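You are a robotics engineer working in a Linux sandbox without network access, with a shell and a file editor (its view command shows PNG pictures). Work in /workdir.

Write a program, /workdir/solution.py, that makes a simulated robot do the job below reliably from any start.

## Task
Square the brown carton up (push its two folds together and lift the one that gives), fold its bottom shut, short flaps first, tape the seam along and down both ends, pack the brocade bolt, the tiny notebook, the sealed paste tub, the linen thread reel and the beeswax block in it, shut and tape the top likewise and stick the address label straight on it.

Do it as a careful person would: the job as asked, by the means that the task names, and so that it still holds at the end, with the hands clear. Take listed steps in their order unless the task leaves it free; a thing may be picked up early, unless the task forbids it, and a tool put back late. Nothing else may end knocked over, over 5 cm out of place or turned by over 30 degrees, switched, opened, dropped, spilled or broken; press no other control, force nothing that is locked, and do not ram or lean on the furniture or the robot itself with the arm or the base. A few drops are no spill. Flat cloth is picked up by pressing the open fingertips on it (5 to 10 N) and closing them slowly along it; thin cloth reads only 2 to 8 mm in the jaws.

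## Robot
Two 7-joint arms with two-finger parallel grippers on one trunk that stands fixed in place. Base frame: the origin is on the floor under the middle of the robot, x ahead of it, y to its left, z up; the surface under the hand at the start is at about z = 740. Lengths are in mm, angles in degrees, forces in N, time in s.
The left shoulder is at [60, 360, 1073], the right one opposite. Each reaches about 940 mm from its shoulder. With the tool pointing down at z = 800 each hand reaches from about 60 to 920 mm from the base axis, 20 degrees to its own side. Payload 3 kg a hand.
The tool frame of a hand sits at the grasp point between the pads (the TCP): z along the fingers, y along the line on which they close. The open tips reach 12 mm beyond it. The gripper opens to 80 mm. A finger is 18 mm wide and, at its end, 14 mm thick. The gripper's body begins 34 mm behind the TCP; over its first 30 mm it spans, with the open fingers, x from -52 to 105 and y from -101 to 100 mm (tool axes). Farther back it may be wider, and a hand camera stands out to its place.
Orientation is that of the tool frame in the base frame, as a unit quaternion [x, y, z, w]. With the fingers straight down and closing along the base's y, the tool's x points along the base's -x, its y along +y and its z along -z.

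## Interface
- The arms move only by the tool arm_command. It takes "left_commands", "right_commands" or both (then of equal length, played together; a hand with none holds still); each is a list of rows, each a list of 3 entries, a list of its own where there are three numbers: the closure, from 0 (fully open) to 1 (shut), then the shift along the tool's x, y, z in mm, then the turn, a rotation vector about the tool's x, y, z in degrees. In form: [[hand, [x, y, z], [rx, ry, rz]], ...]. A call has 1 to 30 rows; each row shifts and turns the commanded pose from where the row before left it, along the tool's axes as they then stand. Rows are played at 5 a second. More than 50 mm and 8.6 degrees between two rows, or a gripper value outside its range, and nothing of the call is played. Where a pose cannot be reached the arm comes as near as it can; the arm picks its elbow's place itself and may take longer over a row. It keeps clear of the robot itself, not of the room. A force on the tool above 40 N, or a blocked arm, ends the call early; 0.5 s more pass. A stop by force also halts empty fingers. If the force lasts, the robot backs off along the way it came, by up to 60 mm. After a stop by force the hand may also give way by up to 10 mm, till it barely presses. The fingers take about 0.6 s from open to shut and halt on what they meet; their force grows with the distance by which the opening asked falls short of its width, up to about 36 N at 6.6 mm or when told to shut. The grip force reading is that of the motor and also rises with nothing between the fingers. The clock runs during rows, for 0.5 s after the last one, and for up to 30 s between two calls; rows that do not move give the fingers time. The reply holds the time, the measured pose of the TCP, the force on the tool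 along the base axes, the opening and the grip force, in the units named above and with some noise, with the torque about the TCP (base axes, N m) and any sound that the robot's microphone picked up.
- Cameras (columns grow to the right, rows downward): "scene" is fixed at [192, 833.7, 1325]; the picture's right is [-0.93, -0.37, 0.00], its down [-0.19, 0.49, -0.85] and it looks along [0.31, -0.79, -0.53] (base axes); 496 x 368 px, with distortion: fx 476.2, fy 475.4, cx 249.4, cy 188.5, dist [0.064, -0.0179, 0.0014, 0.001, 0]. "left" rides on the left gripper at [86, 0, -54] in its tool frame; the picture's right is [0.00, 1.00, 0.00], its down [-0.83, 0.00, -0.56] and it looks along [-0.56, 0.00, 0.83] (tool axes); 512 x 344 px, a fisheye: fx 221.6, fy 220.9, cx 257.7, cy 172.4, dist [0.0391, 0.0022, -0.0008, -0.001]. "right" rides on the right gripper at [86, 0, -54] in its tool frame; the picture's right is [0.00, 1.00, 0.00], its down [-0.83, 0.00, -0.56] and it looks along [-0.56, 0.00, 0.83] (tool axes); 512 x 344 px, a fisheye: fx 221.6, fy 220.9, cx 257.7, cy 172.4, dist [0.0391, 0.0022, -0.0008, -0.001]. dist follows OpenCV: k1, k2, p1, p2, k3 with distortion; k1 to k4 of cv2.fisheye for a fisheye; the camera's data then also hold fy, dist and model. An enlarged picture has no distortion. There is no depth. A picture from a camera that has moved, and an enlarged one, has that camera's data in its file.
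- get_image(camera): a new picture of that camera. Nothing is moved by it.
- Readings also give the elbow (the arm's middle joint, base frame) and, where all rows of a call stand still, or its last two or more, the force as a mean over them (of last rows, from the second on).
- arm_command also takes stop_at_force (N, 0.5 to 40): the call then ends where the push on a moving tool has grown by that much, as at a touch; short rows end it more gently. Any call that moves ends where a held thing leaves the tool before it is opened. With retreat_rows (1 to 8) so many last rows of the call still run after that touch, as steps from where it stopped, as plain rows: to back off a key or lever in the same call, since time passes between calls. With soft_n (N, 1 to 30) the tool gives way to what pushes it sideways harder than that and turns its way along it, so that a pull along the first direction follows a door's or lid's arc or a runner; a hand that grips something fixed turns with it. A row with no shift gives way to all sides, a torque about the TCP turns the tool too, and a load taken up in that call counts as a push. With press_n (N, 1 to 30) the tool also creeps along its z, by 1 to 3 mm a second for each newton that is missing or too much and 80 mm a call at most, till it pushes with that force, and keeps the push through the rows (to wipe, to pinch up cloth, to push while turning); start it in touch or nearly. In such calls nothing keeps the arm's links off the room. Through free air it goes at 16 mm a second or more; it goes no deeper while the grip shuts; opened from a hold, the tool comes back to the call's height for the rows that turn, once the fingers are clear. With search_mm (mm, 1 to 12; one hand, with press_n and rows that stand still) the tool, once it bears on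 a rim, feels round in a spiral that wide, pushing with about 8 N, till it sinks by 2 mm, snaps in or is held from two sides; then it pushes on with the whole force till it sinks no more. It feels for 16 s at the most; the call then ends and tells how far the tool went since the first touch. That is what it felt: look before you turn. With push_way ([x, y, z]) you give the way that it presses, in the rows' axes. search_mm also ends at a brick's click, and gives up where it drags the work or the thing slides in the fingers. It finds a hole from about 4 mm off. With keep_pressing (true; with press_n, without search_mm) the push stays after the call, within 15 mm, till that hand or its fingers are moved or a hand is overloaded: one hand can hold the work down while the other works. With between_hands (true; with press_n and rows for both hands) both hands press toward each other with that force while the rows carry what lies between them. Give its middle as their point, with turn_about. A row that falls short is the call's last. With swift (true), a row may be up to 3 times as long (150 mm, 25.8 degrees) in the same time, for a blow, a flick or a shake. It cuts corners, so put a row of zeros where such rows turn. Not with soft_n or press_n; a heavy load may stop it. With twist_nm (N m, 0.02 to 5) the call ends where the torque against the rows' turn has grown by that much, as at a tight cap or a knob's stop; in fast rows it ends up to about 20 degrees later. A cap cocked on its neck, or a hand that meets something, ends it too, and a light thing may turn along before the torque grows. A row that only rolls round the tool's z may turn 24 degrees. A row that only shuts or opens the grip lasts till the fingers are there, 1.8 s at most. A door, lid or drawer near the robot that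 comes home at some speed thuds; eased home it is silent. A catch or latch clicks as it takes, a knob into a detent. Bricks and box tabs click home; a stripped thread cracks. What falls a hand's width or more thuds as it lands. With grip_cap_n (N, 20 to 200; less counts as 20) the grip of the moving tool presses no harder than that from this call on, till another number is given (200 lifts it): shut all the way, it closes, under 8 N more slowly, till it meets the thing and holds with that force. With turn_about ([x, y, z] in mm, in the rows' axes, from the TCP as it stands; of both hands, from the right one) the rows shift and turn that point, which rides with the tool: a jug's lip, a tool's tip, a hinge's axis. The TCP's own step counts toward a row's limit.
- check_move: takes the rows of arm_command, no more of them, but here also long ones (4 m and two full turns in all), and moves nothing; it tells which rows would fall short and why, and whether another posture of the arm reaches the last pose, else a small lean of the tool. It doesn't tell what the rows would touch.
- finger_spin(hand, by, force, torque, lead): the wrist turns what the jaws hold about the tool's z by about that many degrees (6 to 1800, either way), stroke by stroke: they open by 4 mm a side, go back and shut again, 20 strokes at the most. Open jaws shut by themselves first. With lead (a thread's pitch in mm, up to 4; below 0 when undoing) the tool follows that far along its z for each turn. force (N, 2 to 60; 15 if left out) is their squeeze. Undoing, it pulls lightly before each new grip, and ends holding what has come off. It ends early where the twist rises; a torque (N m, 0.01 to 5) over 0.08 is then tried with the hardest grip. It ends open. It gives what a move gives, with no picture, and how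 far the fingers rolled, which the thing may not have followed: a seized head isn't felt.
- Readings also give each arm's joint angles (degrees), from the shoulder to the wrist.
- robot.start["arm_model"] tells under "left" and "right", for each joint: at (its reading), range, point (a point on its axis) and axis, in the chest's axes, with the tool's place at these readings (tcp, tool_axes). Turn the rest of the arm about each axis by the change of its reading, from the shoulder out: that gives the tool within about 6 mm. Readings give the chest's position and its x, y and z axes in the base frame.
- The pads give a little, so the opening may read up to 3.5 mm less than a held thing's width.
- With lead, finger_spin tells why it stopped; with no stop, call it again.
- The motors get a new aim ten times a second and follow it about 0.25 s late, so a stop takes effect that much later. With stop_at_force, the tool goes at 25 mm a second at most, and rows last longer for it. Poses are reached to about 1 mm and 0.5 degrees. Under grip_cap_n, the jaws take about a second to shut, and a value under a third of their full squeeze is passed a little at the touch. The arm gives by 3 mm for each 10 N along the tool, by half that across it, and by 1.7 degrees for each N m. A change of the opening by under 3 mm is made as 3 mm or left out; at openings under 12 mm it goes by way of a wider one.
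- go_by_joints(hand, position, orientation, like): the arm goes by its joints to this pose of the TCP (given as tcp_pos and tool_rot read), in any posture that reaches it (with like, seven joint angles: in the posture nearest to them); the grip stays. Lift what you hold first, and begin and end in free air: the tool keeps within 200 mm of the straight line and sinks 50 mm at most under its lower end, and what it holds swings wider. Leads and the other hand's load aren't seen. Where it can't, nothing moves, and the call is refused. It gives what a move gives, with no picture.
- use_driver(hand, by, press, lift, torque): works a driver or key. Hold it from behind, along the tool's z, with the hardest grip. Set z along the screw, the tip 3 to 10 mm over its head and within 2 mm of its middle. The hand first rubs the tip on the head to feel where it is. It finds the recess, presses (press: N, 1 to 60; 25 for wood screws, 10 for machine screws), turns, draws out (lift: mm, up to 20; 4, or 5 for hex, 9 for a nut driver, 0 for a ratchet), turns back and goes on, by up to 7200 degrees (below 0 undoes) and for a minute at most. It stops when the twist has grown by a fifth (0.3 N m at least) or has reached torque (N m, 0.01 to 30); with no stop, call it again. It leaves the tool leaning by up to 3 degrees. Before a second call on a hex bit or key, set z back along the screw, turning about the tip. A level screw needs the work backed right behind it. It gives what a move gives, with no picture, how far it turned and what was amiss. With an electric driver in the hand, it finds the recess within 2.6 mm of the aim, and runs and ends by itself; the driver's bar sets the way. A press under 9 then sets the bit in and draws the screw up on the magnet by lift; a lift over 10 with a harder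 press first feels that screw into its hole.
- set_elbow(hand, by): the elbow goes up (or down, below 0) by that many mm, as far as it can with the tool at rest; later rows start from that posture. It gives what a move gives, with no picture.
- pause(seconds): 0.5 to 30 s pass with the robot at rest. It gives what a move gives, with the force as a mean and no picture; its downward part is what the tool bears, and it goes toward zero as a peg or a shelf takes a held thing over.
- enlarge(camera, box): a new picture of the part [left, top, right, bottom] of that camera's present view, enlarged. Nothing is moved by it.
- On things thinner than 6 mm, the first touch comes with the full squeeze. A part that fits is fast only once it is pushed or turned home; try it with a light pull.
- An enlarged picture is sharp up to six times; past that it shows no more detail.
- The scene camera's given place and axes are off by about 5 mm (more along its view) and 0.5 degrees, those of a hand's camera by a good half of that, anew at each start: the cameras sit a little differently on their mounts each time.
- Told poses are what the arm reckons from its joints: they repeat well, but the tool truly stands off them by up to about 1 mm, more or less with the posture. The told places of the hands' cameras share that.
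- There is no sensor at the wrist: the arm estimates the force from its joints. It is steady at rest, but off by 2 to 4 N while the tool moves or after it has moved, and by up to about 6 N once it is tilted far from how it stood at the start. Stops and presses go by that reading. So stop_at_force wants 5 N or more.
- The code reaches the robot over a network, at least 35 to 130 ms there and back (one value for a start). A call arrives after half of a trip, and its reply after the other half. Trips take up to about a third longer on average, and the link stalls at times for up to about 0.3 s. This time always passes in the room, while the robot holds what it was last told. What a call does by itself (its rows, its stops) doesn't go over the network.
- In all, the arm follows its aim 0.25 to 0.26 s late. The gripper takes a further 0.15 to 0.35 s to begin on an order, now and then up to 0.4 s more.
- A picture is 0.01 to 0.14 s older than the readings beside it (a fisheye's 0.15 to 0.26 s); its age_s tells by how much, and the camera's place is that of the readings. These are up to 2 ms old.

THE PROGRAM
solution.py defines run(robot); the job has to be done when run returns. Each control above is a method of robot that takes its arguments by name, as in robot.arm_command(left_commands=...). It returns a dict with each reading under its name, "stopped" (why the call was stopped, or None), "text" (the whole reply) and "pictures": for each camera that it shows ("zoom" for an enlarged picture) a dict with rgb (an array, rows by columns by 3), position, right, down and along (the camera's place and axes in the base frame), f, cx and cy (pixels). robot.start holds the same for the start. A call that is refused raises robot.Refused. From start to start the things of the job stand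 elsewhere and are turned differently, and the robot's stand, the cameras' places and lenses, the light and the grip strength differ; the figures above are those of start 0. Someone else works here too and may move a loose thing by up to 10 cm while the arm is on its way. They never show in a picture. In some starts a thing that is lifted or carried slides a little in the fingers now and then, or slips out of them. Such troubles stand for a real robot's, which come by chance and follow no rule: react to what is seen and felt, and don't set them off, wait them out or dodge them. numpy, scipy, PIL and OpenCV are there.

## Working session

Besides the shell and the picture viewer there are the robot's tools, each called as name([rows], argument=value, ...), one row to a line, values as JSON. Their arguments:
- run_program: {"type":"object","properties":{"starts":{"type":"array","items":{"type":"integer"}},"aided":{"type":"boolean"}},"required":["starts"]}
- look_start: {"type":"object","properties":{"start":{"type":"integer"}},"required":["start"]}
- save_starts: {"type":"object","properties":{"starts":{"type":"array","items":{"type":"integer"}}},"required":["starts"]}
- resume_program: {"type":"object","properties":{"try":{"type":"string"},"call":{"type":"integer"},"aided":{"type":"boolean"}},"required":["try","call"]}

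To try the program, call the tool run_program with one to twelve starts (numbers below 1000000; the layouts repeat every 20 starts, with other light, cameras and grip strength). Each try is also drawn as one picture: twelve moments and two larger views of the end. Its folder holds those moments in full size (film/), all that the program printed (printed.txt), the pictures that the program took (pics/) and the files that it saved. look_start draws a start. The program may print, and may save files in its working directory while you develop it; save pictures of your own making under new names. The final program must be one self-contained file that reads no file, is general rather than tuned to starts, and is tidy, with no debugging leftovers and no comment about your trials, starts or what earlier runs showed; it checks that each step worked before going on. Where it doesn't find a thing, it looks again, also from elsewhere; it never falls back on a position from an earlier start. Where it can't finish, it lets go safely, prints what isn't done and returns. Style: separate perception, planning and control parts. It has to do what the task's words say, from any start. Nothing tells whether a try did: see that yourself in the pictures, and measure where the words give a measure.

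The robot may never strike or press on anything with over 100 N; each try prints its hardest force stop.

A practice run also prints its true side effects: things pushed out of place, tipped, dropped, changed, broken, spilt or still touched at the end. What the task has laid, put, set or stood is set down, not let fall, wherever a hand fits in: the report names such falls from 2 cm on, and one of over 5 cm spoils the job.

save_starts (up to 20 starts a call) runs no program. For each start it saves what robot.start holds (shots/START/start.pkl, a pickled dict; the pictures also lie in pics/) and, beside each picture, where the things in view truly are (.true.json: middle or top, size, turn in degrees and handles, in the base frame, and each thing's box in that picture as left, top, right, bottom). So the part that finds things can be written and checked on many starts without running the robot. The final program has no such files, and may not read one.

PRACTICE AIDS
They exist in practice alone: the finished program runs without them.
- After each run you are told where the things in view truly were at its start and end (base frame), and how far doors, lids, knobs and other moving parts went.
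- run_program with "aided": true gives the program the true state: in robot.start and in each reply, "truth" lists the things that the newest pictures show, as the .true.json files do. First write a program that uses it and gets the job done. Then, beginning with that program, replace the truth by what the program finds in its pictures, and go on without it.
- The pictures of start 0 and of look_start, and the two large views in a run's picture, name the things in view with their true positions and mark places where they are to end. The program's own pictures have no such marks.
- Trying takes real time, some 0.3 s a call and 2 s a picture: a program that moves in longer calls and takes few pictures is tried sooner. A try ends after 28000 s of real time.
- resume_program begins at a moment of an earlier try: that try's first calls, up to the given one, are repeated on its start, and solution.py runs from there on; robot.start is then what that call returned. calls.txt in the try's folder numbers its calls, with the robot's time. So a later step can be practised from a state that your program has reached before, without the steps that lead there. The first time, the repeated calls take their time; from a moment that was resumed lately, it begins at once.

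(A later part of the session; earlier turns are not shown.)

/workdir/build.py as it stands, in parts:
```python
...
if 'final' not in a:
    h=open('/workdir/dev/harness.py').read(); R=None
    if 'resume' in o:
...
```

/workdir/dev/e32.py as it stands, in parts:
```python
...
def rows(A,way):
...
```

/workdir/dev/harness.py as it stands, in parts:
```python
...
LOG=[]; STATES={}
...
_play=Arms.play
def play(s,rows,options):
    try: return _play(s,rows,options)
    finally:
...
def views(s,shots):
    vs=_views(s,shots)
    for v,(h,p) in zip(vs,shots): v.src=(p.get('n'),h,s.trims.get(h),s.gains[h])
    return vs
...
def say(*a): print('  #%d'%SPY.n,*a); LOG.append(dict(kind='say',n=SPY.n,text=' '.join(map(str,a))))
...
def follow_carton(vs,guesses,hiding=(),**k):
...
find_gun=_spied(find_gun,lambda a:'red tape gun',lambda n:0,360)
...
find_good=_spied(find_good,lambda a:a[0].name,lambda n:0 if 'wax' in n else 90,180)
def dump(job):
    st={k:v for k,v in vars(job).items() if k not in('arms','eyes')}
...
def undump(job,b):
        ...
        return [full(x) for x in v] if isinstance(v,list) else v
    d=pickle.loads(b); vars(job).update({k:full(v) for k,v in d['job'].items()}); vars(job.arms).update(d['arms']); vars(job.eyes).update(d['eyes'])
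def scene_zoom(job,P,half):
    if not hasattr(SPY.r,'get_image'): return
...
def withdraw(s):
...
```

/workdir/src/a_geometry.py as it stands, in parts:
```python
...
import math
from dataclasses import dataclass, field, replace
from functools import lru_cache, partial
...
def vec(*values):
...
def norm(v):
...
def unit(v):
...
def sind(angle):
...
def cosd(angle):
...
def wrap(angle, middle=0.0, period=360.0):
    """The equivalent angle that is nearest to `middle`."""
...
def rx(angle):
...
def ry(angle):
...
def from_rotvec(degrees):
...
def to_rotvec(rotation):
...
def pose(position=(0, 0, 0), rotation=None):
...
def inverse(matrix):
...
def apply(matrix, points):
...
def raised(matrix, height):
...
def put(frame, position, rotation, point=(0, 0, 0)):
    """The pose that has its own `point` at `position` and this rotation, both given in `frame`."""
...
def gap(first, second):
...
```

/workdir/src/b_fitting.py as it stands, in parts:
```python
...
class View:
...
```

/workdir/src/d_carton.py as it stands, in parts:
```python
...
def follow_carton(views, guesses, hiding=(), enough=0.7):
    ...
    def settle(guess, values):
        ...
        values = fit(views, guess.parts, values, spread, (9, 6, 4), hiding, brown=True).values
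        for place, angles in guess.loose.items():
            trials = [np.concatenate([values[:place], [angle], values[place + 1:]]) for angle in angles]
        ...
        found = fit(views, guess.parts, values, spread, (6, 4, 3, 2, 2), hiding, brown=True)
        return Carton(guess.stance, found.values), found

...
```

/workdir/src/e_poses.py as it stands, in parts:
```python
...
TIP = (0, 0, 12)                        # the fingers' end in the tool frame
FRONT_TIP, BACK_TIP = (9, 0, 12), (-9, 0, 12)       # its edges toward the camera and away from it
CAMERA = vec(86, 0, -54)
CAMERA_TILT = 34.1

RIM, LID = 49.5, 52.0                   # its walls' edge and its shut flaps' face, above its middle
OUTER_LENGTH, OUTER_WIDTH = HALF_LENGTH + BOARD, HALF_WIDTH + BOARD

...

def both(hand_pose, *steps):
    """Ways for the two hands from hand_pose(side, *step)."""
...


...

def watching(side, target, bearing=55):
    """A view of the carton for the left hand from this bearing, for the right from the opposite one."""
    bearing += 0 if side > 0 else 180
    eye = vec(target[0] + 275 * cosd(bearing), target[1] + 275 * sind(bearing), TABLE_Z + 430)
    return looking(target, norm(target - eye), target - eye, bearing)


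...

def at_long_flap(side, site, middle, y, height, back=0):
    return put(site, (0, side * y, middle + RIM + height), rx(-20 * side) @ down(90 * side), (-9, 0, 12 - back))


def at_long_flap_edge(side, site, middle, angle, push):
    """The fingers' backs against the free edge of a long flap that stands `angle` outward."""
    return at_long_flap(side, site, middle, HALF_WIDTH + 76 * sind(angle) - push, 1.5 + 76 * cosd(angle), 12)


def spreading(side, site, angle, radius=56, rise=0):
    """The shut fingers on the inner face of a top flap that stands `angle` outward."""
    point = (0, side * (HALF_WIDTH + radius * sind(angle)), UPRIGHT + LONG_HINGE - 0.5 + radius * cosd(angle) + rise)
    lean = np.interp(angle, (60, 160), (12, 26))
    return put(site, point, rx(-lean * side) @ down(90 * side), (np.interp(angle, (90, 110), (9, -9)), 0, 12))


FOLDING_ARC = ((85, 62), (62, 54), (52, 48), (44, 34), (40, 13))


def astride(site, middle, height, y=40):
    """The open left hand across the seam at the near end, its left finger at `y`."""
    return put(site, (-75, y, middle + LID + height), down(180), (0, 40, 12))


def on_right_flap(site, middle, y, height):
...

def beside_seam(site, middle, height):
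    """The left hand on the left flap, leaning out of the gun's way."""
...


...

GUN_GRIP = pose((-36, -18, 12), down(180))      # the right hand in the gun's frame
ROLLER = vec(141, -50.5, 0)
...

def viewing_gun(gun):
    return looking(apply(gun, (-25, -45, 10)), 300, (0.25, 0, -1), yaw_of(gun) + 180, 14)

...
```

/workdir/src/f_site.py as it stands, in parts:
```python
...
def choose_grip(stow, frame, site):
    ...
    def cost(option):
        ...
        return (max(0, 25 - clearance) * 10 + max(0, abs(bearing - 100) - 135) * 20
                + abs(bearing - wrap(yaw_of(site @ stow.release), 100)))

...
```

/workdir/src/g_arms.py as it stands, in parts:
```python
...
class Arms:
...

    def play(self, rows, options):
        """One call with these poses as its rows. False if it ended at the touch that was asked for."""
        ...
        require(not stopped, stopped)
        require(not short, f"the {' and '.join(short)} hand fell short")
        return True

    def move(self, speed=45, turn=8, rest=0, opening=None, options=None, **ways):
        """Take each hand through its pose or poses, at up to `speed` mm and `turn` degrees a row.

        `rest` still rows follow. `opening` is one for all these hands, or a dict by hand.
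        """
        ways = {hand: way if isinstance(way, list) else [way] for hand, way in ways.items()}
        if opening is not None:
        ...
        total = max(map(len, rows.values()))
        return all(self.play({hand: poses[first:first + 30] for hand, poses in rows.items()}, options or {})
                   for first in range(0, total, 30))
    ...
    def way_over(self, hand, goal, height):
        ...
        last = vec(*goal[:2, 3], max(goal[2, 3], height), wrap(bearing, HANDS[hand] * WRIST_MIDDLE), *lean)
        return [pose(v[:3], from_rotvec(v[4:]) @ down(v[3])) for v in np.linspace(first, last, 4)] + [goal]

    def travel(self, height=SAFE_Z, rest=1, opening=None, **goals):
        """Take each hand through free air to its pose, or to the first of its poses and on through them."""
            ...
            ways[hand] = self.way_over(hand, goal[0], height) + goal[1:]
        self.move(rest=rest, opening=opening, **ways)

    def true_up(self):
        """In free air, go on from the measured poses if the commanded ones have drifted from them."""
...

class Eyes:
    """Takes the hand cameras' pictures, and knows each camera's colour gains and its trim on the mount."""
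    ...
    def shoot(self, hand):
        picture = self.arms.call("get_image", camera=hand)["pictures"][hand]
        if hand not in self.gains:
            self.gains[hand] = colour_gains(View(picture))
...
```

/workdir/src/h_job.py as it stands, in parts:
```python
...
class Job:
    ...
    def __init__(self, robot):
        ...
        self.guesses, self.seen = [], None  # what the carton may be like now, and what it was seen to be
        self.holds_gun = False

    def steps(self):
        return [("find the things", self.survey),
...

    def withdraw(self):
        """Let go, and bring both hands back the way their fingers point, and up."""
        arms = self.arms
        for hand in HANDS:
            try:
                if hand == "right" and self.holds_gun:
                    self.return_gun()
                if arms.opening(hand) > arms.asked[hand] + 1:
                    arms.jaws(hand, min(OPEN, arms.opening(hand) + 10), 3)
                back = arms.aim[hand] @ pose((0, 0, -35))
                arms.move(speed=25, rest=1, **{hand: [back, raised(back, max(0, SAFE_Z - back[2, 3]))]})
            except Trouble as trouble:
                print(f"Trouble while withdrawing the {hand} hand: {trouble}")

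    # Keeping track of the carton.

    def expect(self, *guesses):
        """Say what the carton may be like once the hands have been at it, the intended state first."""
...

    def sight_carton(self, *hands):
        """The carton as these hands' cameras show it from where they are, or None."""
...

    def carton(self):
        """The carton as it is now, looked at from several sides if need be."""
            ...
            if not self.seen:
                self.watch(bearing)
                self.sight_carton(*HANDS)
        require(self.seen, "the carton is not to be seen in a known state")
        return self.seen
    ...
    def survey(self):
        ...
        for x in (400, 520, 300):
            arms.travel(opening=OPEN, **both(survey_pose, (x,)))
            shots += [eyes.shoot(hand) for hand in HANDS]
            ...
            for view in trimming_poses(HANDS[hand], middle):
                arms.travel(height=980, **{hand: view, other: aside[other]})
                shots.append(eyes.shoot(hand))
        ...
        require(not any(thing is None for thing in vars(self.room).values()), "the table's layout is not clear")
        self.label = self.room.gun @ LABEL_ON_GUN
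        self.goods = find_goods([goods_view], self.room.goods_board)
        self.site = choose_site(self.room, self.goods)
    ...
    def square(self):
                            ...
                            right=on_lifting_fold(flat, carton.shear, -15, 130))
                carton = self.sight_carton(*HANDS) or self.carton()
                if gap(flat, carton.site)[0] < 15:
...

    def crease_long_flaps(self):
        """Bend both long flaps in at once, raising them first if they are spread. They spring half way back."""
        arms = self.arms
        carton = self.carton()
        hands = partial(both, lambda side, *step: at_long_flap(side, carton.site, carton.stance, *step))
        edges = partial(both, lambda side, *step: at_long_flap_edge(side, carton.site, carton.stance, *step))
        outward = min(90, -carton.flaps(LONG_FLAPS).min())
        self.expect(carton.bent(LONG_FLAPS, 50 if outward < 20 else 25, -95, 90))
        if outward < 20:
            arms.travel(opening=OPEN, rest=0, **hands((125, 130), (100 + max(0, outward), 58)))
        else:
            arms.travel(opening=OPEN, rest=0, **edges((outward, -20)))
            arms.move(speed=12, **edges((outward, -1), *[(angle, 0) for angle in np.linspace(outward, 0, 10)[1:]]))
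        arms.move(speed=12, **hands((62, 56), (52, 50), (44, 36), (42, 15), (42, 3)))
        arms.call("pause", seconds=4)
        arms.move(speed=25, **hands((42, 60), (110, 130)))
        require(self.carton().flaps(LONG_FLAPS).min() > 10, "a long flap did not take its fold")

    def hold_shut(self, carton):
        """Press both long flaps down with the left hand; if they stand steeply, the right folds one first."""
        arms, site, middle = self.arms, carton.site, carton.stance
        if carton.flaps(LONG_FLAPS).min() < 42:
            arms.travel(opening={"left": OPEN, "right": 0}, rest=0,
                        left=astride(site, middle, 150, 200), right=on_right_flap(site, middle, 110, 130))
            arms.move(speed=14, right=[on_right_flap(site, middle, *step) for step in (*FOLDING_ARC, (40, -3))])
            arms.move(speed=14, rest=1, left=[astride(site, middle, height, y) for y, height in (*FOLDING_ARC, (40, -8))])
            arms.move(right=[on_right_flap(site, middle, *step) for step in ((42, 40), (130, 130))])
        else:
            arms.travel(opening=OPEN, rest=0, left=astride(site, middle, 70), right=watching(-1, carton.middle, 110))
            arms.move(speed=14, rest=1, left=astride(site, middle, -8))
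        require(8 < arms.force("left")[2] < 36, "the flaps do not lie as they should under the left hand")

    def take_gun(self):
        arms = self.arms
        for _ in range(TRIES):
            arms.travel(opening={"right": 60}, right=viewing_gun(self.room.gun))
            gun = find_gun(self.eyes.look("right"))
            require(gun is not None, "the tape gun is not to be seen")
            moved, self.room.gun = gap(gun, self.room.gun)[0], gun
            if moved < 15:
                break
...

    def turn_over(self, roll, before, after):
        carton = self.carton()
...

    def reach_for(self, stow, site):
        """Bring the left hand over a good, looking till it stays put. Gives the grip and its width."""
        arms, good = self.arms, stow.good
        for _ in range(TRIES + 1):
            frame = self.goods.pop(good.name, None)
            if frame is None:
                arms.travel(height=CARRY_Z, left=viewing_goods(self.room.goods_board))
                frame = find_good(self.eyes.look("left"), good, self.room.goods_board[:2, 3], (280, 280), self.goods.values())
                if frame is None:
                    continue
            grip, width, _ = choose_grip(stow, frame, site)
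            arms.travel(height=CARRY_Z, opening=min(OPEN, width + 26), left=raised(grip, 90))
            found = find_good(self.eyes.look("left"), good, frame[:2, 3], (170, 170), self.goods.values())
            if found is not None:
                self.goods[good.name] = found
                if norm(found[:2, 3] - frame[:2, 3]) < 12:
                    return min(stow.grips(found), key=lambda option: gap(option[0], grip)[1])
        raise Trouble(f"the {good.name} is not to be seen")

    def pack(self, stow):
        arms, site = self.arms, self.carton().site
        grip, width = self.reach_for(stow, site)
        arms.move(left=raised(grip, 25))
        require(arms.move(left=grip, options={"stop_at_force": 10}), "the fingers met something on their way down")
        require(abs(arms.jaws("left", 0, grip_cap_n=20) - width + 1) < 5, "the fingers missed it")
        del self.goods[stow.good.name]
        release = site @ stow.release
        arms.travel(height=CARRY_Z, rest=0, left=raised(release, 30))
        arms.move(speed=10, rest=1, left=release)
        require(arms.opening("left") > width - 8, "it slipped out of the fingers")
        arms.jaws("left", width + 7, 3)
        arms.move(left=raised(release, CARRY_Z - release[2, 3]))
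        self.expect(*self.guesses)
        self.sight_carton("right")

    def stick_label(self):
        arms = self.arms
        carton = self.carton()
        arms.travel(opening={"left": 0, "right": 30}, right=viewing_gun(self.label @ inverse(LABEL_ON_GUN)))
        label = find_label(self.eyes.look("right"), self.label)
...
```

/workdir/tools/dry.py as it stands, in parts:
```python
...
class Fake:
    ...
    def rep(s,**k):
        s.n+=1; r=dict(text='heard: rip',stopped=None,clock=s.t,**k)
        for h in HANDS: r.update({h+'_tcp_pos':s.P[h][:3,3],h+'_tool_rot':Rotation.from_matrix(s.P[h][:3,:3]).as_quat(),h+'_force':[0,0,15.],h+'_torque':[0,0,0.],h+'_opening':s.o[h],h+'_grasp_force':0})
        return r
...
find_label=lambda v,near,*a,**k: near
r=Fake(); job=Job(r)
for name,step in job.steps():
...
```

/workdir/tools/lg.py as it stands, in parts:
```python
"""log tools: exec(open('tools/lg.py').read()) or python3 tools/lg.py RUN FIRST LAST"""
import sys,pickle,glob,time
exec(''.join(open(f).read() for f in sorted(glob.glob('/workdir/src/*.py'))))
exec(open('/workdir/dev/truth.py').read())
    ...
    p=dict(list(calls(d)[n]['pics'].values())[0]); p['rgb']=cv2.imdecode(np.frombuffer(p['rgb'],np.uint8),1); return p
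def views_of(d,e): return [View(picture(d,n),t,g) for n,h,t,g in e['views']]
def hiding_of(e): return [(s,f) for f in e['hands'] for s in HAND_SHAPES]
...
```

```bash
cd /workdir; cat > tools/ed.py <<'E'
def sub(f,a,b):
    f='/workdir/'+f; s=open(f).read(); assert s.count(a)==1,(f,a,s.count(a)); open(f,'w').write(s.replace(a,b))
def between(f,a,b,new):
    f='/workdir/'+f; s=open(f).read(); assert s.count(a)==1,(f,a,s.count(a)); i=s.index(a); j=s.index(b,i+1) if b else len(s); open(f,'w').write(s[:i]+new+s[j:])
A,B,C,D,E_,F,G,H=['src/%s.py'%n for n in 'a_geometry b_fitting c_things d_carton e_poses f_site g_arms h_job'.split()]
E
python3 - <<'E'
exec(open('/workdir/tools/ed.py').read())
sub(E_,'''def both(hand_pose''','''def overreach(hand, hand_pose):
    """By how much the wrist would be farther from the shoulder than the arm comfortably reaches."""
    x, y, z = apply(inverse(hand_pose), SHOULDER * (1, HANDS[hand], 1))
    return math.hypot(math.hypot(x, y) - WRIST[0], z + WRIST[1]) - ARM_LENGTH


def within_reach(hand, hand_pose):
    """The pose, drawn in toward the shoulder as far as need be."""
    inward = unit((SHOULDER * (1, HANDS[hand], 1) - hand_pose[:3, 3]) * (1, 1, 0))
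    trials = (pose(inward * distance) @ hand_pose for distance in range(0, 400, 5))
    return next((trial for trial in trials if overreach(hand, trial) <= 0), hand_pose)


def both(hand_pose''')
sub(E_,'''CAMERA_TILT = 34.1
''','''CAMERA_TILT = 34.1
SHOULDER, ARM_LENGTH = vec(60, 360, 1073), 700
WRIST = (88, 207)                       # off the tool's axis, and behind the TCP
''')
sub(E_,"FRONT_TIP, BACK_TIP = (9, 0, 12), (-9, 0, 12)       # its edges toward the camera and away from it","FRONT_TIP = (9, 0, 12)                  # its edge on the camera's side")
sub(E_,"def watching(side, target, bearing=55):","def watching(side, target, bearing=55, height=430):")
sub(E_,"TABLE_Z + 430)","TABLE_Z + height)")
between(E_,"def at_long_flap(side","def spreading",'''def at_long_flap_edge(side, site, middle, angle, push):
    """The fingers' backs against the free edge of a long flap that stands `angle` outward."""
    point = (0, side * (HALF_WIDTH + 76 * sind(angle) - push), middle + RIM + 1.5 + 76 * cosd(angle))
    return put(site, point, rx(-20 * side) @ down(90 * side), (-9, 0, 0))


def on_long_flap(side, site, middle, x, angle, push, rotation, tips):
    """The hand with the nearest of its `tips` on the outer face of a long flap that stands `angle` inward."""
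    flap = pose((x, side * (HALF_WIDTH + BOARD / 2), middle + LID - BOARD / 2), rx(side * angle))
    rotation, centre = flap[:3, :3].T @ rotation, np.mean(tips, 0)
    proud = max(-side * (rotation @ (tip - centre))[1] for tip in tips)
    return put(site @ flap, (0, side * (BOARD / 2 + proud - push), 53), rotation, centre)


def creasing(side, site, middle, angle, push=0):
    rotation = rx(-side * np.interp(angle, (0, 60), (20, 40))) @ down(90 * side)
    return on_long_flap(side, site, middle, 0, angle, push, rotation, [vec(x, 0, 12) for x in (-9, 9)])


''')
between(E_,"FOLDING_ARC = ","def beside_seam",'''ASTRIDE_OPENING = 47


def astride(site, middle, angle, push=0):
    """The left hand across the seam at the near end, its left finger on the left flap."""
    return on_long_flap(1, site, middle, -75, angle, push, down(180), [vec(0, ASTRIDE_OPENING / 2, 12)])


def on_right_flap(site, middle, angle, push=0):
    """The shut right fingers at the far end, leaning away from the left hand."""
    tips = [vec(x, y, 12) for x in (-9, 9) for y in (-13.5, 13.5)]
    return on_long_flap(-1, site, middle, 86, angle, push, ry(15) @ rx(38) @ down(0), tips)


''')
sub(E_,"GUN_GRIP = pose((-36, -18, 12), down(180))      # the right hand in the gun's frame","GUN_GRIP = pose(HANDLE_GRIP, down(180))         # the right hand in the gun's frame\nSHALLOW_GRIP = raised(GUN_GRIP, 12)")
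sub(E_,'''def viewing_gun(gun):''','''def off_feeder(gun, board):
    """Where the gun is to lie for the hand to get down around its handle without meeting the label feeder."""
    shortfall = -90 - apply(inverse(board) @ gun @ GUN_GRIP, (0, -101, 0))[1]
    return pose(board[:3, 1] * max(0, shortfall)) @ gun


def viewing_gun(gun):''')
sub(F,'''                + abs(bearing - wrap(''','''                + max(0, overreach("left", raised(hand, 40))) * 20 + abs(bearing - wrap(''')

# arms
sub(G,'''    def play(self, rows, options):''','''    def play(self, rows, options, exact):''')
sub(G,'''        require(not short, f"the''','''        require(not (short and exact), f"the''')
sub(G,"opening=None, options=None, **ways):","opening=None, options=None, exact=True, **ways):")
sub(G,'''a dict by hand.
''','''a dict by hand.
        Unless the move is `exact`, a hand may end short of its pose.
''')
sub(G,"in rows.items()}, options or {})","in rows.items()}, options or {}, exact)")
sub(G,'''        return [pose(v[:3], from_rotvec(v[4:]) @ down(v[3])) for v in np.linspace(first, last, 4)] + [goal]''',
'''        return [within_reach(hand, pose(v[:3], from_rotvec(v[4:]) @ down(v[3])))
                for v in np.linspace(first, last, 4)] + [goal]''')
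sub(G,"rest=1, opening=None, **goals):","rest=1, opening=None, exact=True, **goals):")
sub(G,"self.move(rest=rest, opening=opening, **ways)","self.move(rest=rest, opening=opening, exact=exact, **ways)")
between(G,"    def true_up(self):","class Eyes",'''    def go_look(self, height=SAFE_Z, opening=None, **goals):
        """Travel as near to these viewing poses as the arms reach."""
        self.travel(height, 1, opening, False, **{hand: within_reach(hand, goal) for hand, goal in goals.items()})

    def true_up(self):
        """High in free air: forget any drift of the commanded poses, and untwist a shoulder that has wound up."""
        for hand in HANDS:
            here, joints = self.pose(hand), self.reading[hand + "_joint angles"]
            distance, angle = gap(self.aim[hand], here)
            if distance > 3 or angle > 1.2:
                self.set_aim(hand, here)
            if abs(joints[2]) > 65:
                with suppress(Trouble):
                    self.call("go_by_joints", hand=hand, position=here[:3, 3].tolist(),
                              orientation=Rotation.from_matrix(here[:3, :3]).as_quat().tolist(),
                              like=[wrap(joints[0] + joints[2]), 0, 0, joints[3], 0, *joints[5:]])
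                    self.set_aim(hand, here)


''')
sub(G,'''        picture = self.arms.call("get_image", camera=hand)["pictures"][hand]
''','''        picture = dict(self.arms.call("get_image", camera=hand)["pictures"][hand], opening=self.arms.opening(hand))
''')
sub(A,"from dataclasses","from contextlib import suppress\nfrom dataclasses")

# job
sub(H,"        self.holds_gun = False\n\n    def steps","        self.gun = None                     # where the gun belongs\n        self.gun_grip = None                # the right hand in the gun's frame, once it has been taken from there\n\n    def steps")
between(H,"    def withdraw(self):","    # Keeping track",'''    def withdraw(self):
        """Let go, and bring both hands back the way their fingers point, and up. The gun is put away first."""
        arms = self.arms
        for hand in ("right", "left"):
            try:
                if hand == "right" and self.gun_grip is not None and arms.opening(hand) > 15:
                    arms.move(speed=15, exact=False, right=arms.aim[hand] @ pose((35, 0, 0)))
                    self.return_gun()
                if arms.opening(hand) > arms.asked[hand] + 1:
                    arms.jaws(hand, min(OPEN, arms.opening(hand) + 10), 3)
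                back = arms.aim[hand] @ pose((0, 0, -35))
                up = within_reach(hand, raised(back, max(0, SAFE_Z - back[2, 3])))
                arms.move(speed=25, rest=1, exact=False, **{hand: [back, up]})
            except Trouble as trouble:
                print(f"Trouble while withdrawing the {hand} hand: {trouble}")

''')
between(H,"    def sight_carton(self","    def carton(self)",'''    def sight_carton(self, views):
        """The carton as these views show it, or None."""
        carton, found = follow_carton(views, self.guesses, self.eyes.hands())
        self.seen = carton if found.support > 0.55 and found.count > 40 else None
        if self.seen:
            self.guesses = [carton]
        return self.seen

    def watch(self, *where):
        """Both hands' views of the carton, from opposite sides."""
        self.arms.go_look(**{hand: watching(side, self.guesses[0].middle, *where) for hand, side in HANDS.items()})
        views = self.eyes.look(*HANDS)
        self.sight_carton(views)
        self.arms.true_up()
        return views

''')
sub(H,'''                self.watch(bearing)
                self.sight_carton(*HANDS)
''','''                self.watch(bearing)
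''')
sub(H,"arms.travel(opening=OPEN, **both(survey_pose, (x,)))","arms.go_look(opening=OPEN, **{hand: survey_pose(side, x) for hand, side in HANDS.items()})")
sub(H,"arms.travel(height=980, **{hand: view","arms.go_look(height=980, **{hand: view")
sub(H,"        self.label = self.room.gun @ LABEL_ON_GUN\n","        self.gun, self.label = self.room.gun, self.room.gun @ LABEL_ON_GUN\n")
sub(H,"carton = self.sight_carton(*HANDS) or self.carton()","carton = self.sight_carton(self.eyes.look(*HANDS)) or self.carton()")
between(H,"    def crease_long_flaps","    def turn_over",'''    def crease_long_flaps(self):
        """Bend both long flaps in at once, raising them first if they are spread. They spring half way back."""
        arms = self.arms
        carton = self.carton()
        hands = partial(both, lambda side, *step: creasing(side, carton.site, carton.stance, *step))
        edges = partial(both, lambda side, *step: at_long_flap_edge(side, carton.site, carton.stance, *step))
        outward = min(90, -carton.flaps(LONG_FLAPS).min())
        self.expect(carton.bent(LONG_FLAPS, 50 if outward < 20 else 25, -95, 90))
        if outward < 20:
            arms.travel(opening=OPEN, rest=0, **hands((-max(0, outward), -18)))
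        else:
            arms.travel(opening=OPEN, rest=0, **edges((outward, -20)))
            arms.move(speed=12, **edges((outward, -1), *[(angle, 0) for angle in np.linspace(outward, 0, 10)[1:]]))
        arms.move(speed=10, **hands(*[(angle, 0) for angle in range(15, 91, 15)], (90, 6)))
        arms.call("pause", seconds=4)
        arms.move(speed=25, **hands((70, 0), (45, -8), (20, -25), (0, -50)))
        require(self.carton().flaps(LONG_FLAPS).min() > 8, "a long flap did not take its fold")

    def hold_shut(self, carton):
        """Press both long flaps down with the left hand; if they stand steeply, the right folds one first."""
        arms, site, middle = self.arms, carton.site, carton.stance
        shut = astride(site, middle, 90)
        if carton.flaps(LONG_FLAPS).min() > (38 if middle == BOTTOM_UP else 62):
            arms.go_look(right=viewing_gun(self.gun))
            arms.travel(opening=OPEN, rest=0, left=raised(shut, 70))
            arms.move(speed=14, left=raised(shut, 16))
            arms.jaws("left", ASTRIDE_OPENING, 2)
            arms.move(speed=7, rest=2, left=raised(shut, -8))
        else:
            arc = [(angle, 0) for angle in range(15, 91, 15)]
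            arms.travel(opening={"left": ASTRIDE_OPENING, "right": 0}, rest=0,
                        left=raised(astride(site, middle, 0, -110), 90), right=on_right_flap(site, middle, 0, -25))
            arms.move(speed=11, right=[on_right_flap(site, middle, *step) for step in (*arc, (90, 4))])
            arms.move(left=astride(site, middle, 0, -25))
            arms.move(speed=11, left=[astride(site, middle, *step) for step in arc[:-1]])
            arms.move(speed=7, rest=2, left=[shut, raised(shut, -8)])
            arms.move(right=[on_right_flap(site, middle, 90, -40), pose((0, -90, 130)) @ arms.aim["right"]])
        require(8 < arms.force("left")[2] < 36, "the flaps do not lie as they should under the left hand")

    def reach_for_gun(self):
        """Bring the right hand over the gun's handle, looking till it stays put. Gives the gun's frame."""
        arms, gun = self.arms, self.gun
        for _ in range(TRIES):
            arms.go_look(opening=44, right=viewing_gun(gun))
            found = find_gun(self.eyes.look("right"))
            if found is None:
                arms.go_look(right=survey_pose(-1))
                found = find_gun(self.eyes.look("right"))
                require(found is not None, "the tape gun is not to be seen")
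            moved, gun = gap(found, gun)[0], found
            if moved < 40:
                arms.travel(height=900, right=raised(gun @ GUN_GRIP, 45))
                found = follow_handle(self.eyes.look("right"), gun)
                if found is not None and abs(apply(inverse(gun) @ found, HANDLE_GRIP)[1] - HANDLE_GRIP[1]) < 5:
                    return gun
        raise Trouble("the tape gun does not stay put")

    def grip_gun(self, hand):
        require(self.arms.move(right=hand, options={"stop_at_force": 12}), "the fingers met something beside the gun")
        require(20 < self.arms.jaws("right", 0) < 24, "the fingers missed the gun's handle")

    def shift_gun(self, start, end):
        """Move the gun a little way over its board, by the top of its handle."""
        if gap(start, end)[0] > 3:
            self.grip_gun(start @ SHALLOW_GRIP)
            self.arms.move(speed=12, rest=1, right=[raised(gun @ SHALLOW_GRIP, height)
                                                    for gun, height in ((start, 3), (end, 3), (end, 0))])
            self.arms.jaws("right", 44, 2)

    def take_gun(self):
        gun = self.reach_for_gun()
        if self.gun_grip is None:
            self.gun = gun
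        self.shift_gun(gun, off_feeder(gun, self.room.gun))
        self.grip_gun(off_feeder(gun, self.room.gun) @ GUN_GRIP)
        self.gun_grip = GUN_GRIP

    def check_gun(self):
        """See how the gun sits in the fingers, and allow for it if it has slid."""
        hand = self.arms.pose("right")
        gun = follow_handle(self.eyes.look("right"), hand @ inverse(self.gun_grip))
        require(gun is not None and 20 < self.arms.opening("right") < 25, "the gun is not in the fingers as it should be")
        x, _, z = (inverse(gun) @ hand)[:3, 3]
        grip = pose((x, HANDLE_GRIP[1], z), ry(to_rotvec((inverse(gun) @ hand)[:3, :3] @ down(180).T)[1]) @ down(180))
        if max(gap(grip, self.gun_grip)) > 2.5:
            self.gun_grip = grip
        require(max(gap(grip, GUN_GRIP)) < 16, "the gun has slid far in the fingers")

    def return_gun(self):
        arms, rest = self.arms, off_feeder(self.gun, self.room.gun)
        here, hand = arms.aim["right"], rest @ self.gun_grip
        arms.move(right=[raised(here, max(0, 1100 - here[2, 3])), raised(hand, 250), raised(hand, 25)])
        arms.move(right=raised(hand, 0.5), options={"stop_at_force": 15})
        self.gun_grip = None
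        arms.jaws("right", 44, 2)
        self.shift_gun(rest, self.gun)
        arms.move(right=raised(arms.aim["right"], 120))

    def lay_tape(self, site, middle):
        """One strip: up the far end, along the seam and down the near end, where the blade cuts it."""
        arms = self.arms

        def gun(*steps):
            return [taping(site, middle, *step) @ self.gun_grip for step in steps]

        def check(where):
            require(20 < arms.opening("right") < 25, f"the gun has shifted in the fingers {where}")
            require(arms.heard()[-1:] == ["rip"], f"no tape ran off the roll {where}")

        arms.move(rest=1, right=[raised(arms.aim["right"], 200)] + gun((130, 100, 20, -200), (155, 25, FAR_PITCH)))
        self.check_gun()
        arms.move(right=gun((155, 25, FAR_PITCH), (133, -TAIL - 12, FAR_PITCH)))
        arms.heard()
        arms.move(speed=8, rest=1, right=gun((117, -TAIL, FAR_PITCH)))
        arms.move(speed=10, right=gun((117, -10, FAR_PITCH)))
        arms.move(speed=8, turn=5, right=gun((117, 4, FAR_PITCH), (116, 17, FAR_PITCH), (106, 17, 0)))
        arms.move(speed=8, turn=4, rest=1, right=gun((105, 8, 0), (80, 8, 0)))
        check("at the far end")
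        arms.move(left=[raised(arms.aim["left"], 68), pose(site[:3, 1] * 60) @ beside_seam(site, middle, 70),
                        beside_seam(site, middle, 10)])
        arms.move(speed=8, rest=1, left=beside_seam(site, middle, -9))
        arms.move(speed=15, rest=1, right=gun((50, 9, -15), (-110, 9, -15)))
        check("along the seam")
        arms.move(speed=10, turn=7, right=gun((-116, 17, -20), (-122, 17, NEAR_PITCH), (-130, 8, NEAR_PITCH),
                                              (-130, -4, NEAR_PITCH)))
        arms.move(speed=6, rest=1, right=gun((-117, -6, NEAR_PITCH)))
        arms.move(speed=8, rest=1, right=gun((-117, -TAIL - 2, NEAR_PITCH)))
        check("at the near end")
        for pitch in CUT_PITCHES:
            arms.move(speed=6, rest=1, right=gun((-117, -TAIL - 2, pitch)))
            if "snap" in arms.heard():
                break
        arms.move(speed=8, right=gun((-140, -TAIL - 2, pitch)))
        arms.move(right=gun((-145, 50, -20), (0, 100, 0, -250)))

    def tape(self):
        carton = self.carton()
        self.expect(carton.bent(LONG_FLAPS, SHUT, 0, 90))
        self.hold_shut(carton)
        self.take_gun()
        self.lay_tape(carton.site, carton.stance)
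        self.arms.move(left=pose((0, 30, 100)) @ self.arms.aim["left"])
        self.return_gun()
        self.watch(25, carton.stance + LID + 200)
        require(self.carton().flaps(LONG_FLAPS).min() > 62, "the tape does not hold the flaps down")

''')
between(H,"    def reach_for(self","    def stick_label",'''    def reach_for(self, stow, site):
        """Bring the left hand close over a good, looking till it stays put. Gives the grip and its width."""
        arms, good, board = self.arms, stow.good, self.room.goods_board
        for _ in range(TRIES + 1):
            frame = self.goods.pop(good.name, None)
            if frame is None:
                arms.go_look(height=CARRY_Z, left=viewing_goods(board))
                frame = find_good(self.eyes.look("left"), good, board[:2, 3], (280, 280), self.goods.values())
                if frame is None:
                    continue
            grip, width, _ = choose_grip(stow, frame, site)
            arms.travel(height=CARRY_Z, opening=min(OPEN, width + 26), left=raised(grip, 35))
            found = find_good(self.eyes.look("left"), good, frame[:2, 3], (120, 120), self.goods.values())
            if found is not None and norm(found[:2, 3] - frame[:2, 3]) < 12:
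                return min(stow.grips(found), key=lambda option: gap(option[0], grip)[1])
        raise Trouble(f"the {good.name} is not to be seen")

    def pack(self, stow):
        arms, site = self.arms, self.carton().site
        grip, width = self.reach_for(stow, site)
        require(arms.move(left=[raised(grip, 25), grip], options={"stop_at_force": 10}),
                "the fingers met something on their way down")
        require(abs(arms.jaws("left", 0, grip_cap_n=20) - width + 1) < 5, "the fingers missed it")
        arms.travel(height=CARRY_Z, left=raised(site @ stow.release, 150))
        self.expect(*self.guesses)
        release = (self.sight_carton(self.eyes.look("right")) or self.carton()).site @ stow.release
        arms.travel(height=release[2, 3] + 150, rest=0, left=raised(release, 25))
        arms.move(left=release, options={"stop_at_force": 10})
        require(arms.opening("left") > width - 8, "it slipped out of the fingers")
        arms.jaws("left", width + 7, 3)
        arms.move(rest=1, left=raised(release, CARRY_Z - release[2, 3]))
        self.eyes.look("left")

''')
sub(H,'''arms.travel(opening={"left": 0, "right": 30}, right=viewing_gun(self.label @ inverse(LABEL_ON_GUN)))''','''arms.go_look(opening={"left": 0, "right": 30}, right=viewing_gun(self.label @ inverse(LABEL_ON_GUN)))''')
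# two passes over the loose angles
between(D,"        for place, angles in guess.loose.items():","        return Carton(guess.stance",'''        for _ in range(2):
            for place, angles in guess.loose.items():
                trials = [np.concatenate([values[:place], [angle], values[place + 1:]]) for angle in angles]
                only = None if place == SHEAR else [3 * (place - 4) + 1]
                values = max(trials, key=lambda trial: evidence(views, guess.parts(trial), hiding, only))
            found = fit(views, guess.parts, values, spread, (6, 4, 3, 2, 2), hiding, brown=True)
            values = found.values
''')
sub('dev/harness.py',"def play(s,rows,options):\n    try: return _play(s,rows,options)","def play(s,rows,*a):\n    try: return _play(s,rows,*a)")
sub('dev/harness.py',"v.src=(p.get('n'),h,s.trims.get(h),s.gains[h])","v.src=(p.get('n'),h,s.trims.get(h),s.gains[h])")
sub('dev/harness.py',"def dump(job):",'''_fh=follow_handle
def follow_handle(vs,gun):
    F=_fh(vs,gun); t=SPY.truth.get('red tape gun')
    LOG.append(dict(kind='handle',n=SPY.n,views=[v.src for v in vs],guess=gun,got=F,true=t if t and t['n']>=vs[0].src[0] else None))
    if F is None or max(gap(F,gun))>2.5: say('handle',None if F is None else np.append(apply(inverse(gun)@F,HANDLE_GRIP)-HANDLE_GRIP,to_rotvec((inverse(gun)@F)[:3,:3])))
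    return F
def dump(job):''')
sub('dev/harness.py',"vars(job.eyes).update(d['eyes'])","vars(job.eyes).update(d['eyes'])\n    if job.gun is None and job.room: job.gun=job.room.gun")
sub('tools/lg.py',"def views_of(d,e): return [View(picture(d,n),t,g)","def views_of(d,e): return [View(dict(picture(d,n),opening=reading(d,n)[h+'_opening']),t,g)")
sub('tools/dry.py',"h+'_grasp_force':0}","h+'_grasp_force':0,h+'_joint angles':[0]*7}")
sub('tools/dry.py',"r=Fake()","follow_handle=lambda v,g: g\nr=Fake()")
E
python3 tools/dry.py
cat > /tmp/a.py <<'E'
exec(open('/workdir/tools/lg.py').read())
for r in runs('053_*'):
    d=load(r); print(r)
    for e in looks(d):
        if not e['true'] or e['true'][0]>3: continue
        t0=time.time(); c,f=follow_carton(views_of(d,e),[Carton(**g) for g in e['guesses']],hiding_of(e))
        rms,t,known=e['true']; dd=np.zeros(8); dd[known]=(c.values-t['values'])[known]
        if f.support<.72 or np.abs(dd[:2]).max()>2 or np.abs(dd[2:4]).max()>2 or np.abs(dd[4:]).max()>13:
            print('  %3d st%3d nv%d sup %.2f(%.2f) n%3d dt%.1f'%(e['n'],t['stance'],len(e['views']),f.support,e['support'],f.count,time.time()-t0),' '.join('%4.1f'%x for x in dd[:4]),'|',' '.join('%3.0f'%x for x in dd[4:]),'|',' '.join('%3.0f'%x for x in t['values'][3:]))
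E
python3 /tmp/a.py
```

```text
find the things              t=27 calls 17 pics 10 {'left': 180, 'right': -18}
square the carton up         t=66 calls 32 pics 14 {'left': 55, 'right': -125}
stand it bottom up           t=93 calls 41 pics 16 {'left': 55, 'right': -125}
turn it lengthwise           t=110 calls 49 pics 18 {'left': 55, 'right': -125}
fold its bottom shut         t=143 calls 63 pics 22 {'left': 55, 'right': -125}
tape its bottom              t=238 calls 111 pics 27 {'left': 25, 'right': -155}
tip it onto its end          t=266 calls 120 pics 29 {'left': 55, 'right': -125}
set it upright               t=292 calls 129 pics 31 {'left': 55, 'right': -125}
spread its top flaps         t=310 calls 136 pics 33 {'left': 55, 'right': -125}
pack the brocade bolt        t=332 calls 148 pics 36 {'left': 182, 'right': -125}
pack the tiny notebook       t=351 calls 159 pics 39 {'left': 182, 'right': -125}
pack the sealed paste tub    t=370 calls 170 pics 42 {'left': 92, 'right': -125}
pack the beeswax block       t=390 calls 181 pics 45 {'left': 182, 'right': -125}
pack the linen thread reel   t=408 calls 192 pics 48 {'left': 92, 'right': -125}
fold its top shut            t=448 calls 207 pics 52 {'left': 55, 'right': -125}
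tape its top                 t=554 calls 257 pics 57 {'left': 25, 'right': -155}
stick the label on           t=604 calls 282 pics 62 {'left': 55, 'right': -125}
[464.   23.4] 1.5999999999999996
053_start0
   95 st126 nv2 sup 0.72(0.71) n195 dt2.4 -0.2 -0.4 -0.2 -1.7 | -17   7 -17  10 |  87  90  97  90  91
  190 st 52 nv2 sup 0.63(0.63) n214 dt13.8 -0.9 -0.1  0.1  0.2 |  -2   4   0   4 |  92 -87  94 -89  90
053_start11
   63 st126 nv2 sup 0.72(0.72) n163 dt4.2 -3.3 -1.6 -0.8 -0.8 |   4   7   2  12 |  87  45  97  52  91
   71 st126 nv2 sup 0.62(0.64) n175 dt9.6 -2.6 -0.8 -0.6 -0.6 | -12  -0   2   1 |  88  47  97  52  90
  103 st126 nv2 sup 0.67(0.68) n194 dt9.5 -1.9 -0.7  0.1 -0.6 | -17  -0 -16  -1 |  88  90  97  90  91
  114 st113 nv2 sup 0.65(0.65) n250 dt4.0 -0.3 -0.4 -0.6 -0.1 |  -0   0   1   0 |  87  90  97  90  91
053_start14
   63 st126 nv2 sup 0.74(0.74) n167 dt4.2 -1.7 -0.5  0.3 -1.4 |  23   7   2   7 |  88  47  97  51  96
053_start3
   98 st126 nv2 sup 0.60(0.59) n193 dt10.3 -1.0  0.4 -0.7 -0.7 | -18   6 -17   8 |  87  90  98  90  92
  109 st113 nv2 sup 0.63(0.63) n269 dt4.1  0.2  1.0 -0.7  0.0 |  -1   0  -1   0 |  87  90  98  90  92
  195 st 52 nv2 sup 0.69(0.69) n211 dt13.0 -0.7 -0.4 -0.4  1.1 |  -0   3   1   5 |  92 -89  96 -89  90
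053_start8
   63 st126 nv2 sup 0.84(0.81) n165 dt4.2 -3.8 -1.2  0.4  2.0 |   5   8   2  10 |  88  41  93  51  90
  104 st126 nv2 sup 0.61(0.62) n194 dt9.7 -0.3  0.5 -0.1  0.3 | -16   0 -16  -0 |  88  90  93  90  91
  124 st 52 nv2 sup 0.89(0.88) n192 dt2.9 -2.1  0.0  0.0  1.1 |   4  -1  -2  -3 |  93   1   0   1   0
  189 st 52 nv2 sup 0.58(0.56) n213 dt13.5 -1.2 -1.3  0.0  0.1 |  -1   2  -2   5 |  92 -88  98 -89  87
  197 st 52 nv2 sup 0.87(0.87) n194 dt4.3 -2.0  0.3  0.0  1.7 |   3   2   3   3 |  93  21  98  27  88
053_start9
```

```bash
cd /workdir; cat > /tmp/a.py <<'E'
exec(open('/workdir/tools/lg.py').read())
def draw2(view,parts,hid,s=4):
    e=Edges(view,parts,hid); p=view.project(e.points(parts)); off,st=e.search(p,3,True)
    lo=np.maximum(p.min(0)-12,0).astype(int); hi=(p.max(0)+12).astype(int)
    im=cv2.resize(np.uint8(np.clip(view.rgb,0,255))[lo[1]:hi[1],lo[0]:hi[0]],None,fx=s,fy=s,interpolation=cv2.INTER_CUBIC)
    for q,o,a,b in zip(p,e.outer,off,st):
        col=(0,0,255) if b<.08 else (255,0,0) if a>.8 else (255,255,0) if a<-.8 else (0,255,0)
        cv2.circle(im,tuple(np.round(((q-lo+.5)*s-.5)*16).astype(int)),30 if o else 14,col,-1,cv2.LINE_AA,4)
    return im
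ims=[]
for r,n in (('053_start8',63),('053_start8',189)):
    d=load(r); e=[e for e in looks(d) if e['n']==n][0]; c=Carton(**e['true'][1])
    ims+=[draw2(v,c.parts(c.values),hiding_of(e),3) for v in views_of(d,e)]
sheet(ims,2)
E
python3 /tmp/a.py
```

```text
(no output)
```

View /tmp/m.png

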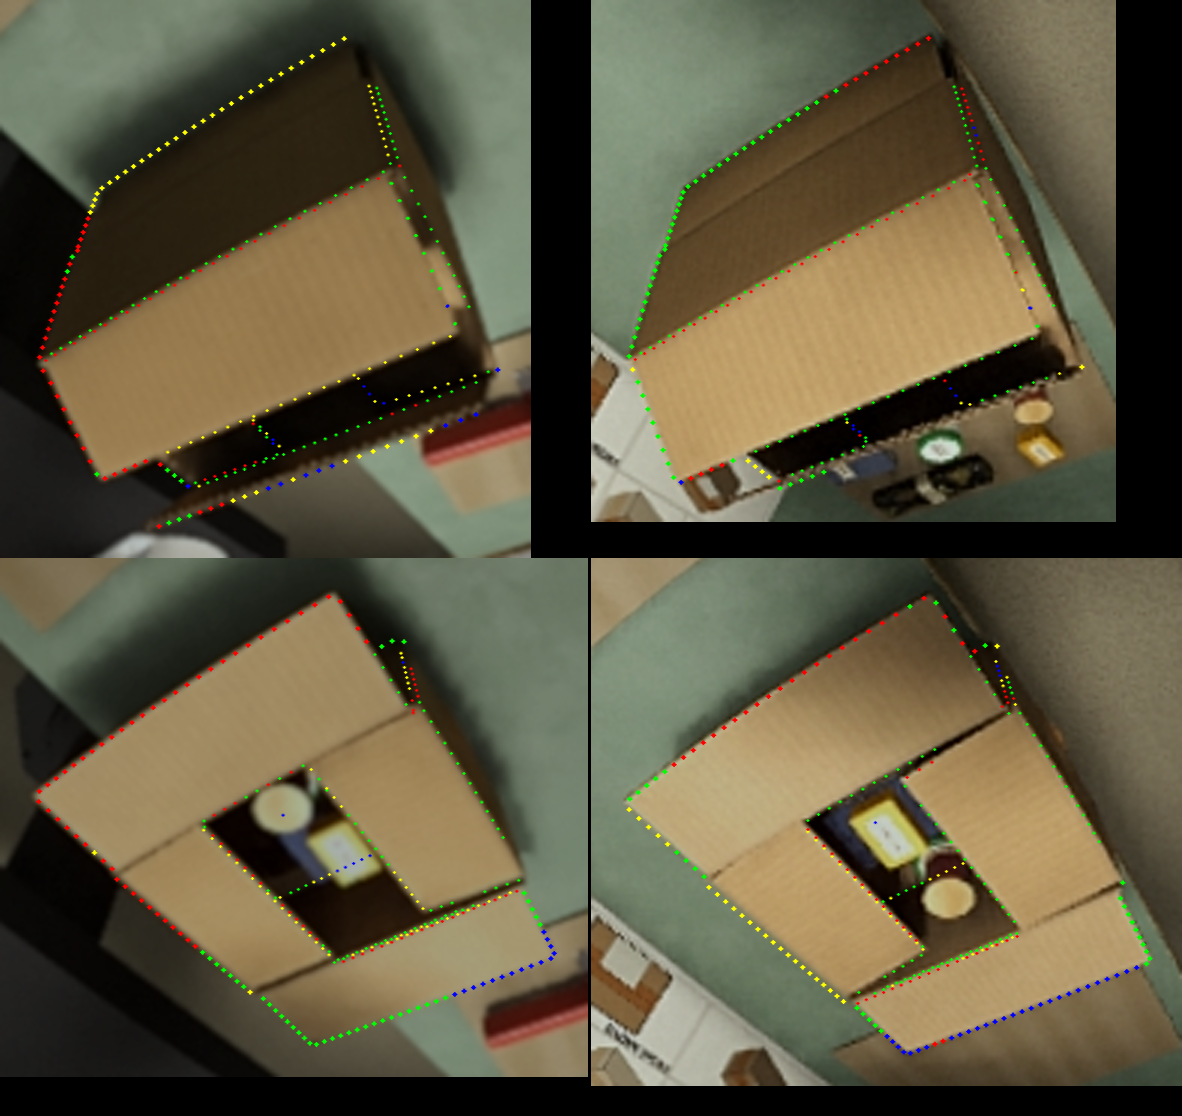

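```bash
cd /workdir; cat > /tmp/a.py <<'E'
exec(open('/workdir/tools/lg.py').read())
data=[]
for r in runs('053_*'):
    d=load(r)
    for e in looks(d):
        if e['true'] and e['true'][0]<3 and len(e['views'])==2 and e['got']['stance']!=LYING: data.append((r[4:],e,views_of(d,e)))
old=Edges.search
def mk(g):
    def search(self,pixels,reach,brown=False):
        off,st=old(self,pixels,reach,brown)
        if not len(pixels): return off,st
        steps=np.arange(-2.5,2.6,.5)
        line=pixels[:,None]+self.outward[:,None]*(off[:,None]+steps)[...,None]
        along=self.outward[:,None,::-1]*vec(-1,1)
        col=sum(self.view.colours(line+along*k) for k in (-1.5,0,1.5))/3
        col=col**g
        way=unit(col[:,-2:].mean(1)-col[:,:2].mean(1))
        slope=np.maximum((np.diff(col,axis=1)*way[:,None]).sum(-1),0)**2
        return off+(slope*(steps[1:]-.25)).sum(1)/(slope.sum(1)+1e-6),st
    return search
for g in (0,1,1.6,2.2):
    Edges.search=mk(g) if g else old
    out=[];sup=[]
    for r,e,vs in data:
        t=Carton(**e['true'][1]); f=fit(vs,t.parts,t.values,vec(15,15,8,2,5,5,5,5),(4,3,2,2),hiding_of(e),brown=True)
        out.append((f.values-t.values)[:4]); sup.append(f.support)
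    out=np.array(out); np.set_printoptions(precision=2)
    print(g,'mean',out.mean(0),'sd',out.std(0),'max',np.abs(out).max(0),'sup %.2f min %.2f'%(np.mean(sup),min(sup)))
E
python3 /tmp/a.py
```

```text
0 mean [-0.83 -0.17  0.03  0.05] sd [0.73 0.55 0.29 0.53] max [3.2  1.26 0.96 1.3 ] sup 0.80 min 0.54
1 mean [-0.4  -0.3   0.05 -0.05] sd [0.47 0.57 0.18 0.37] max [1.28 1.49 0.47 1.22] sup 0.85 min 0.67
1.6 mean [-0.33 -0.39  0.   -0.05] sd [0.5  0.61 0.16 0.37] max [1.62 1.69 0.51 1.45] sup 0.86 min 0.66
2.2 mean [-0.28 -0.48 -0.03 -0.05] sd [0.49 0.62 0.21 0.44] max [1.33 1.84 0.93 2.  ] sup 0.85 min 0.60
```

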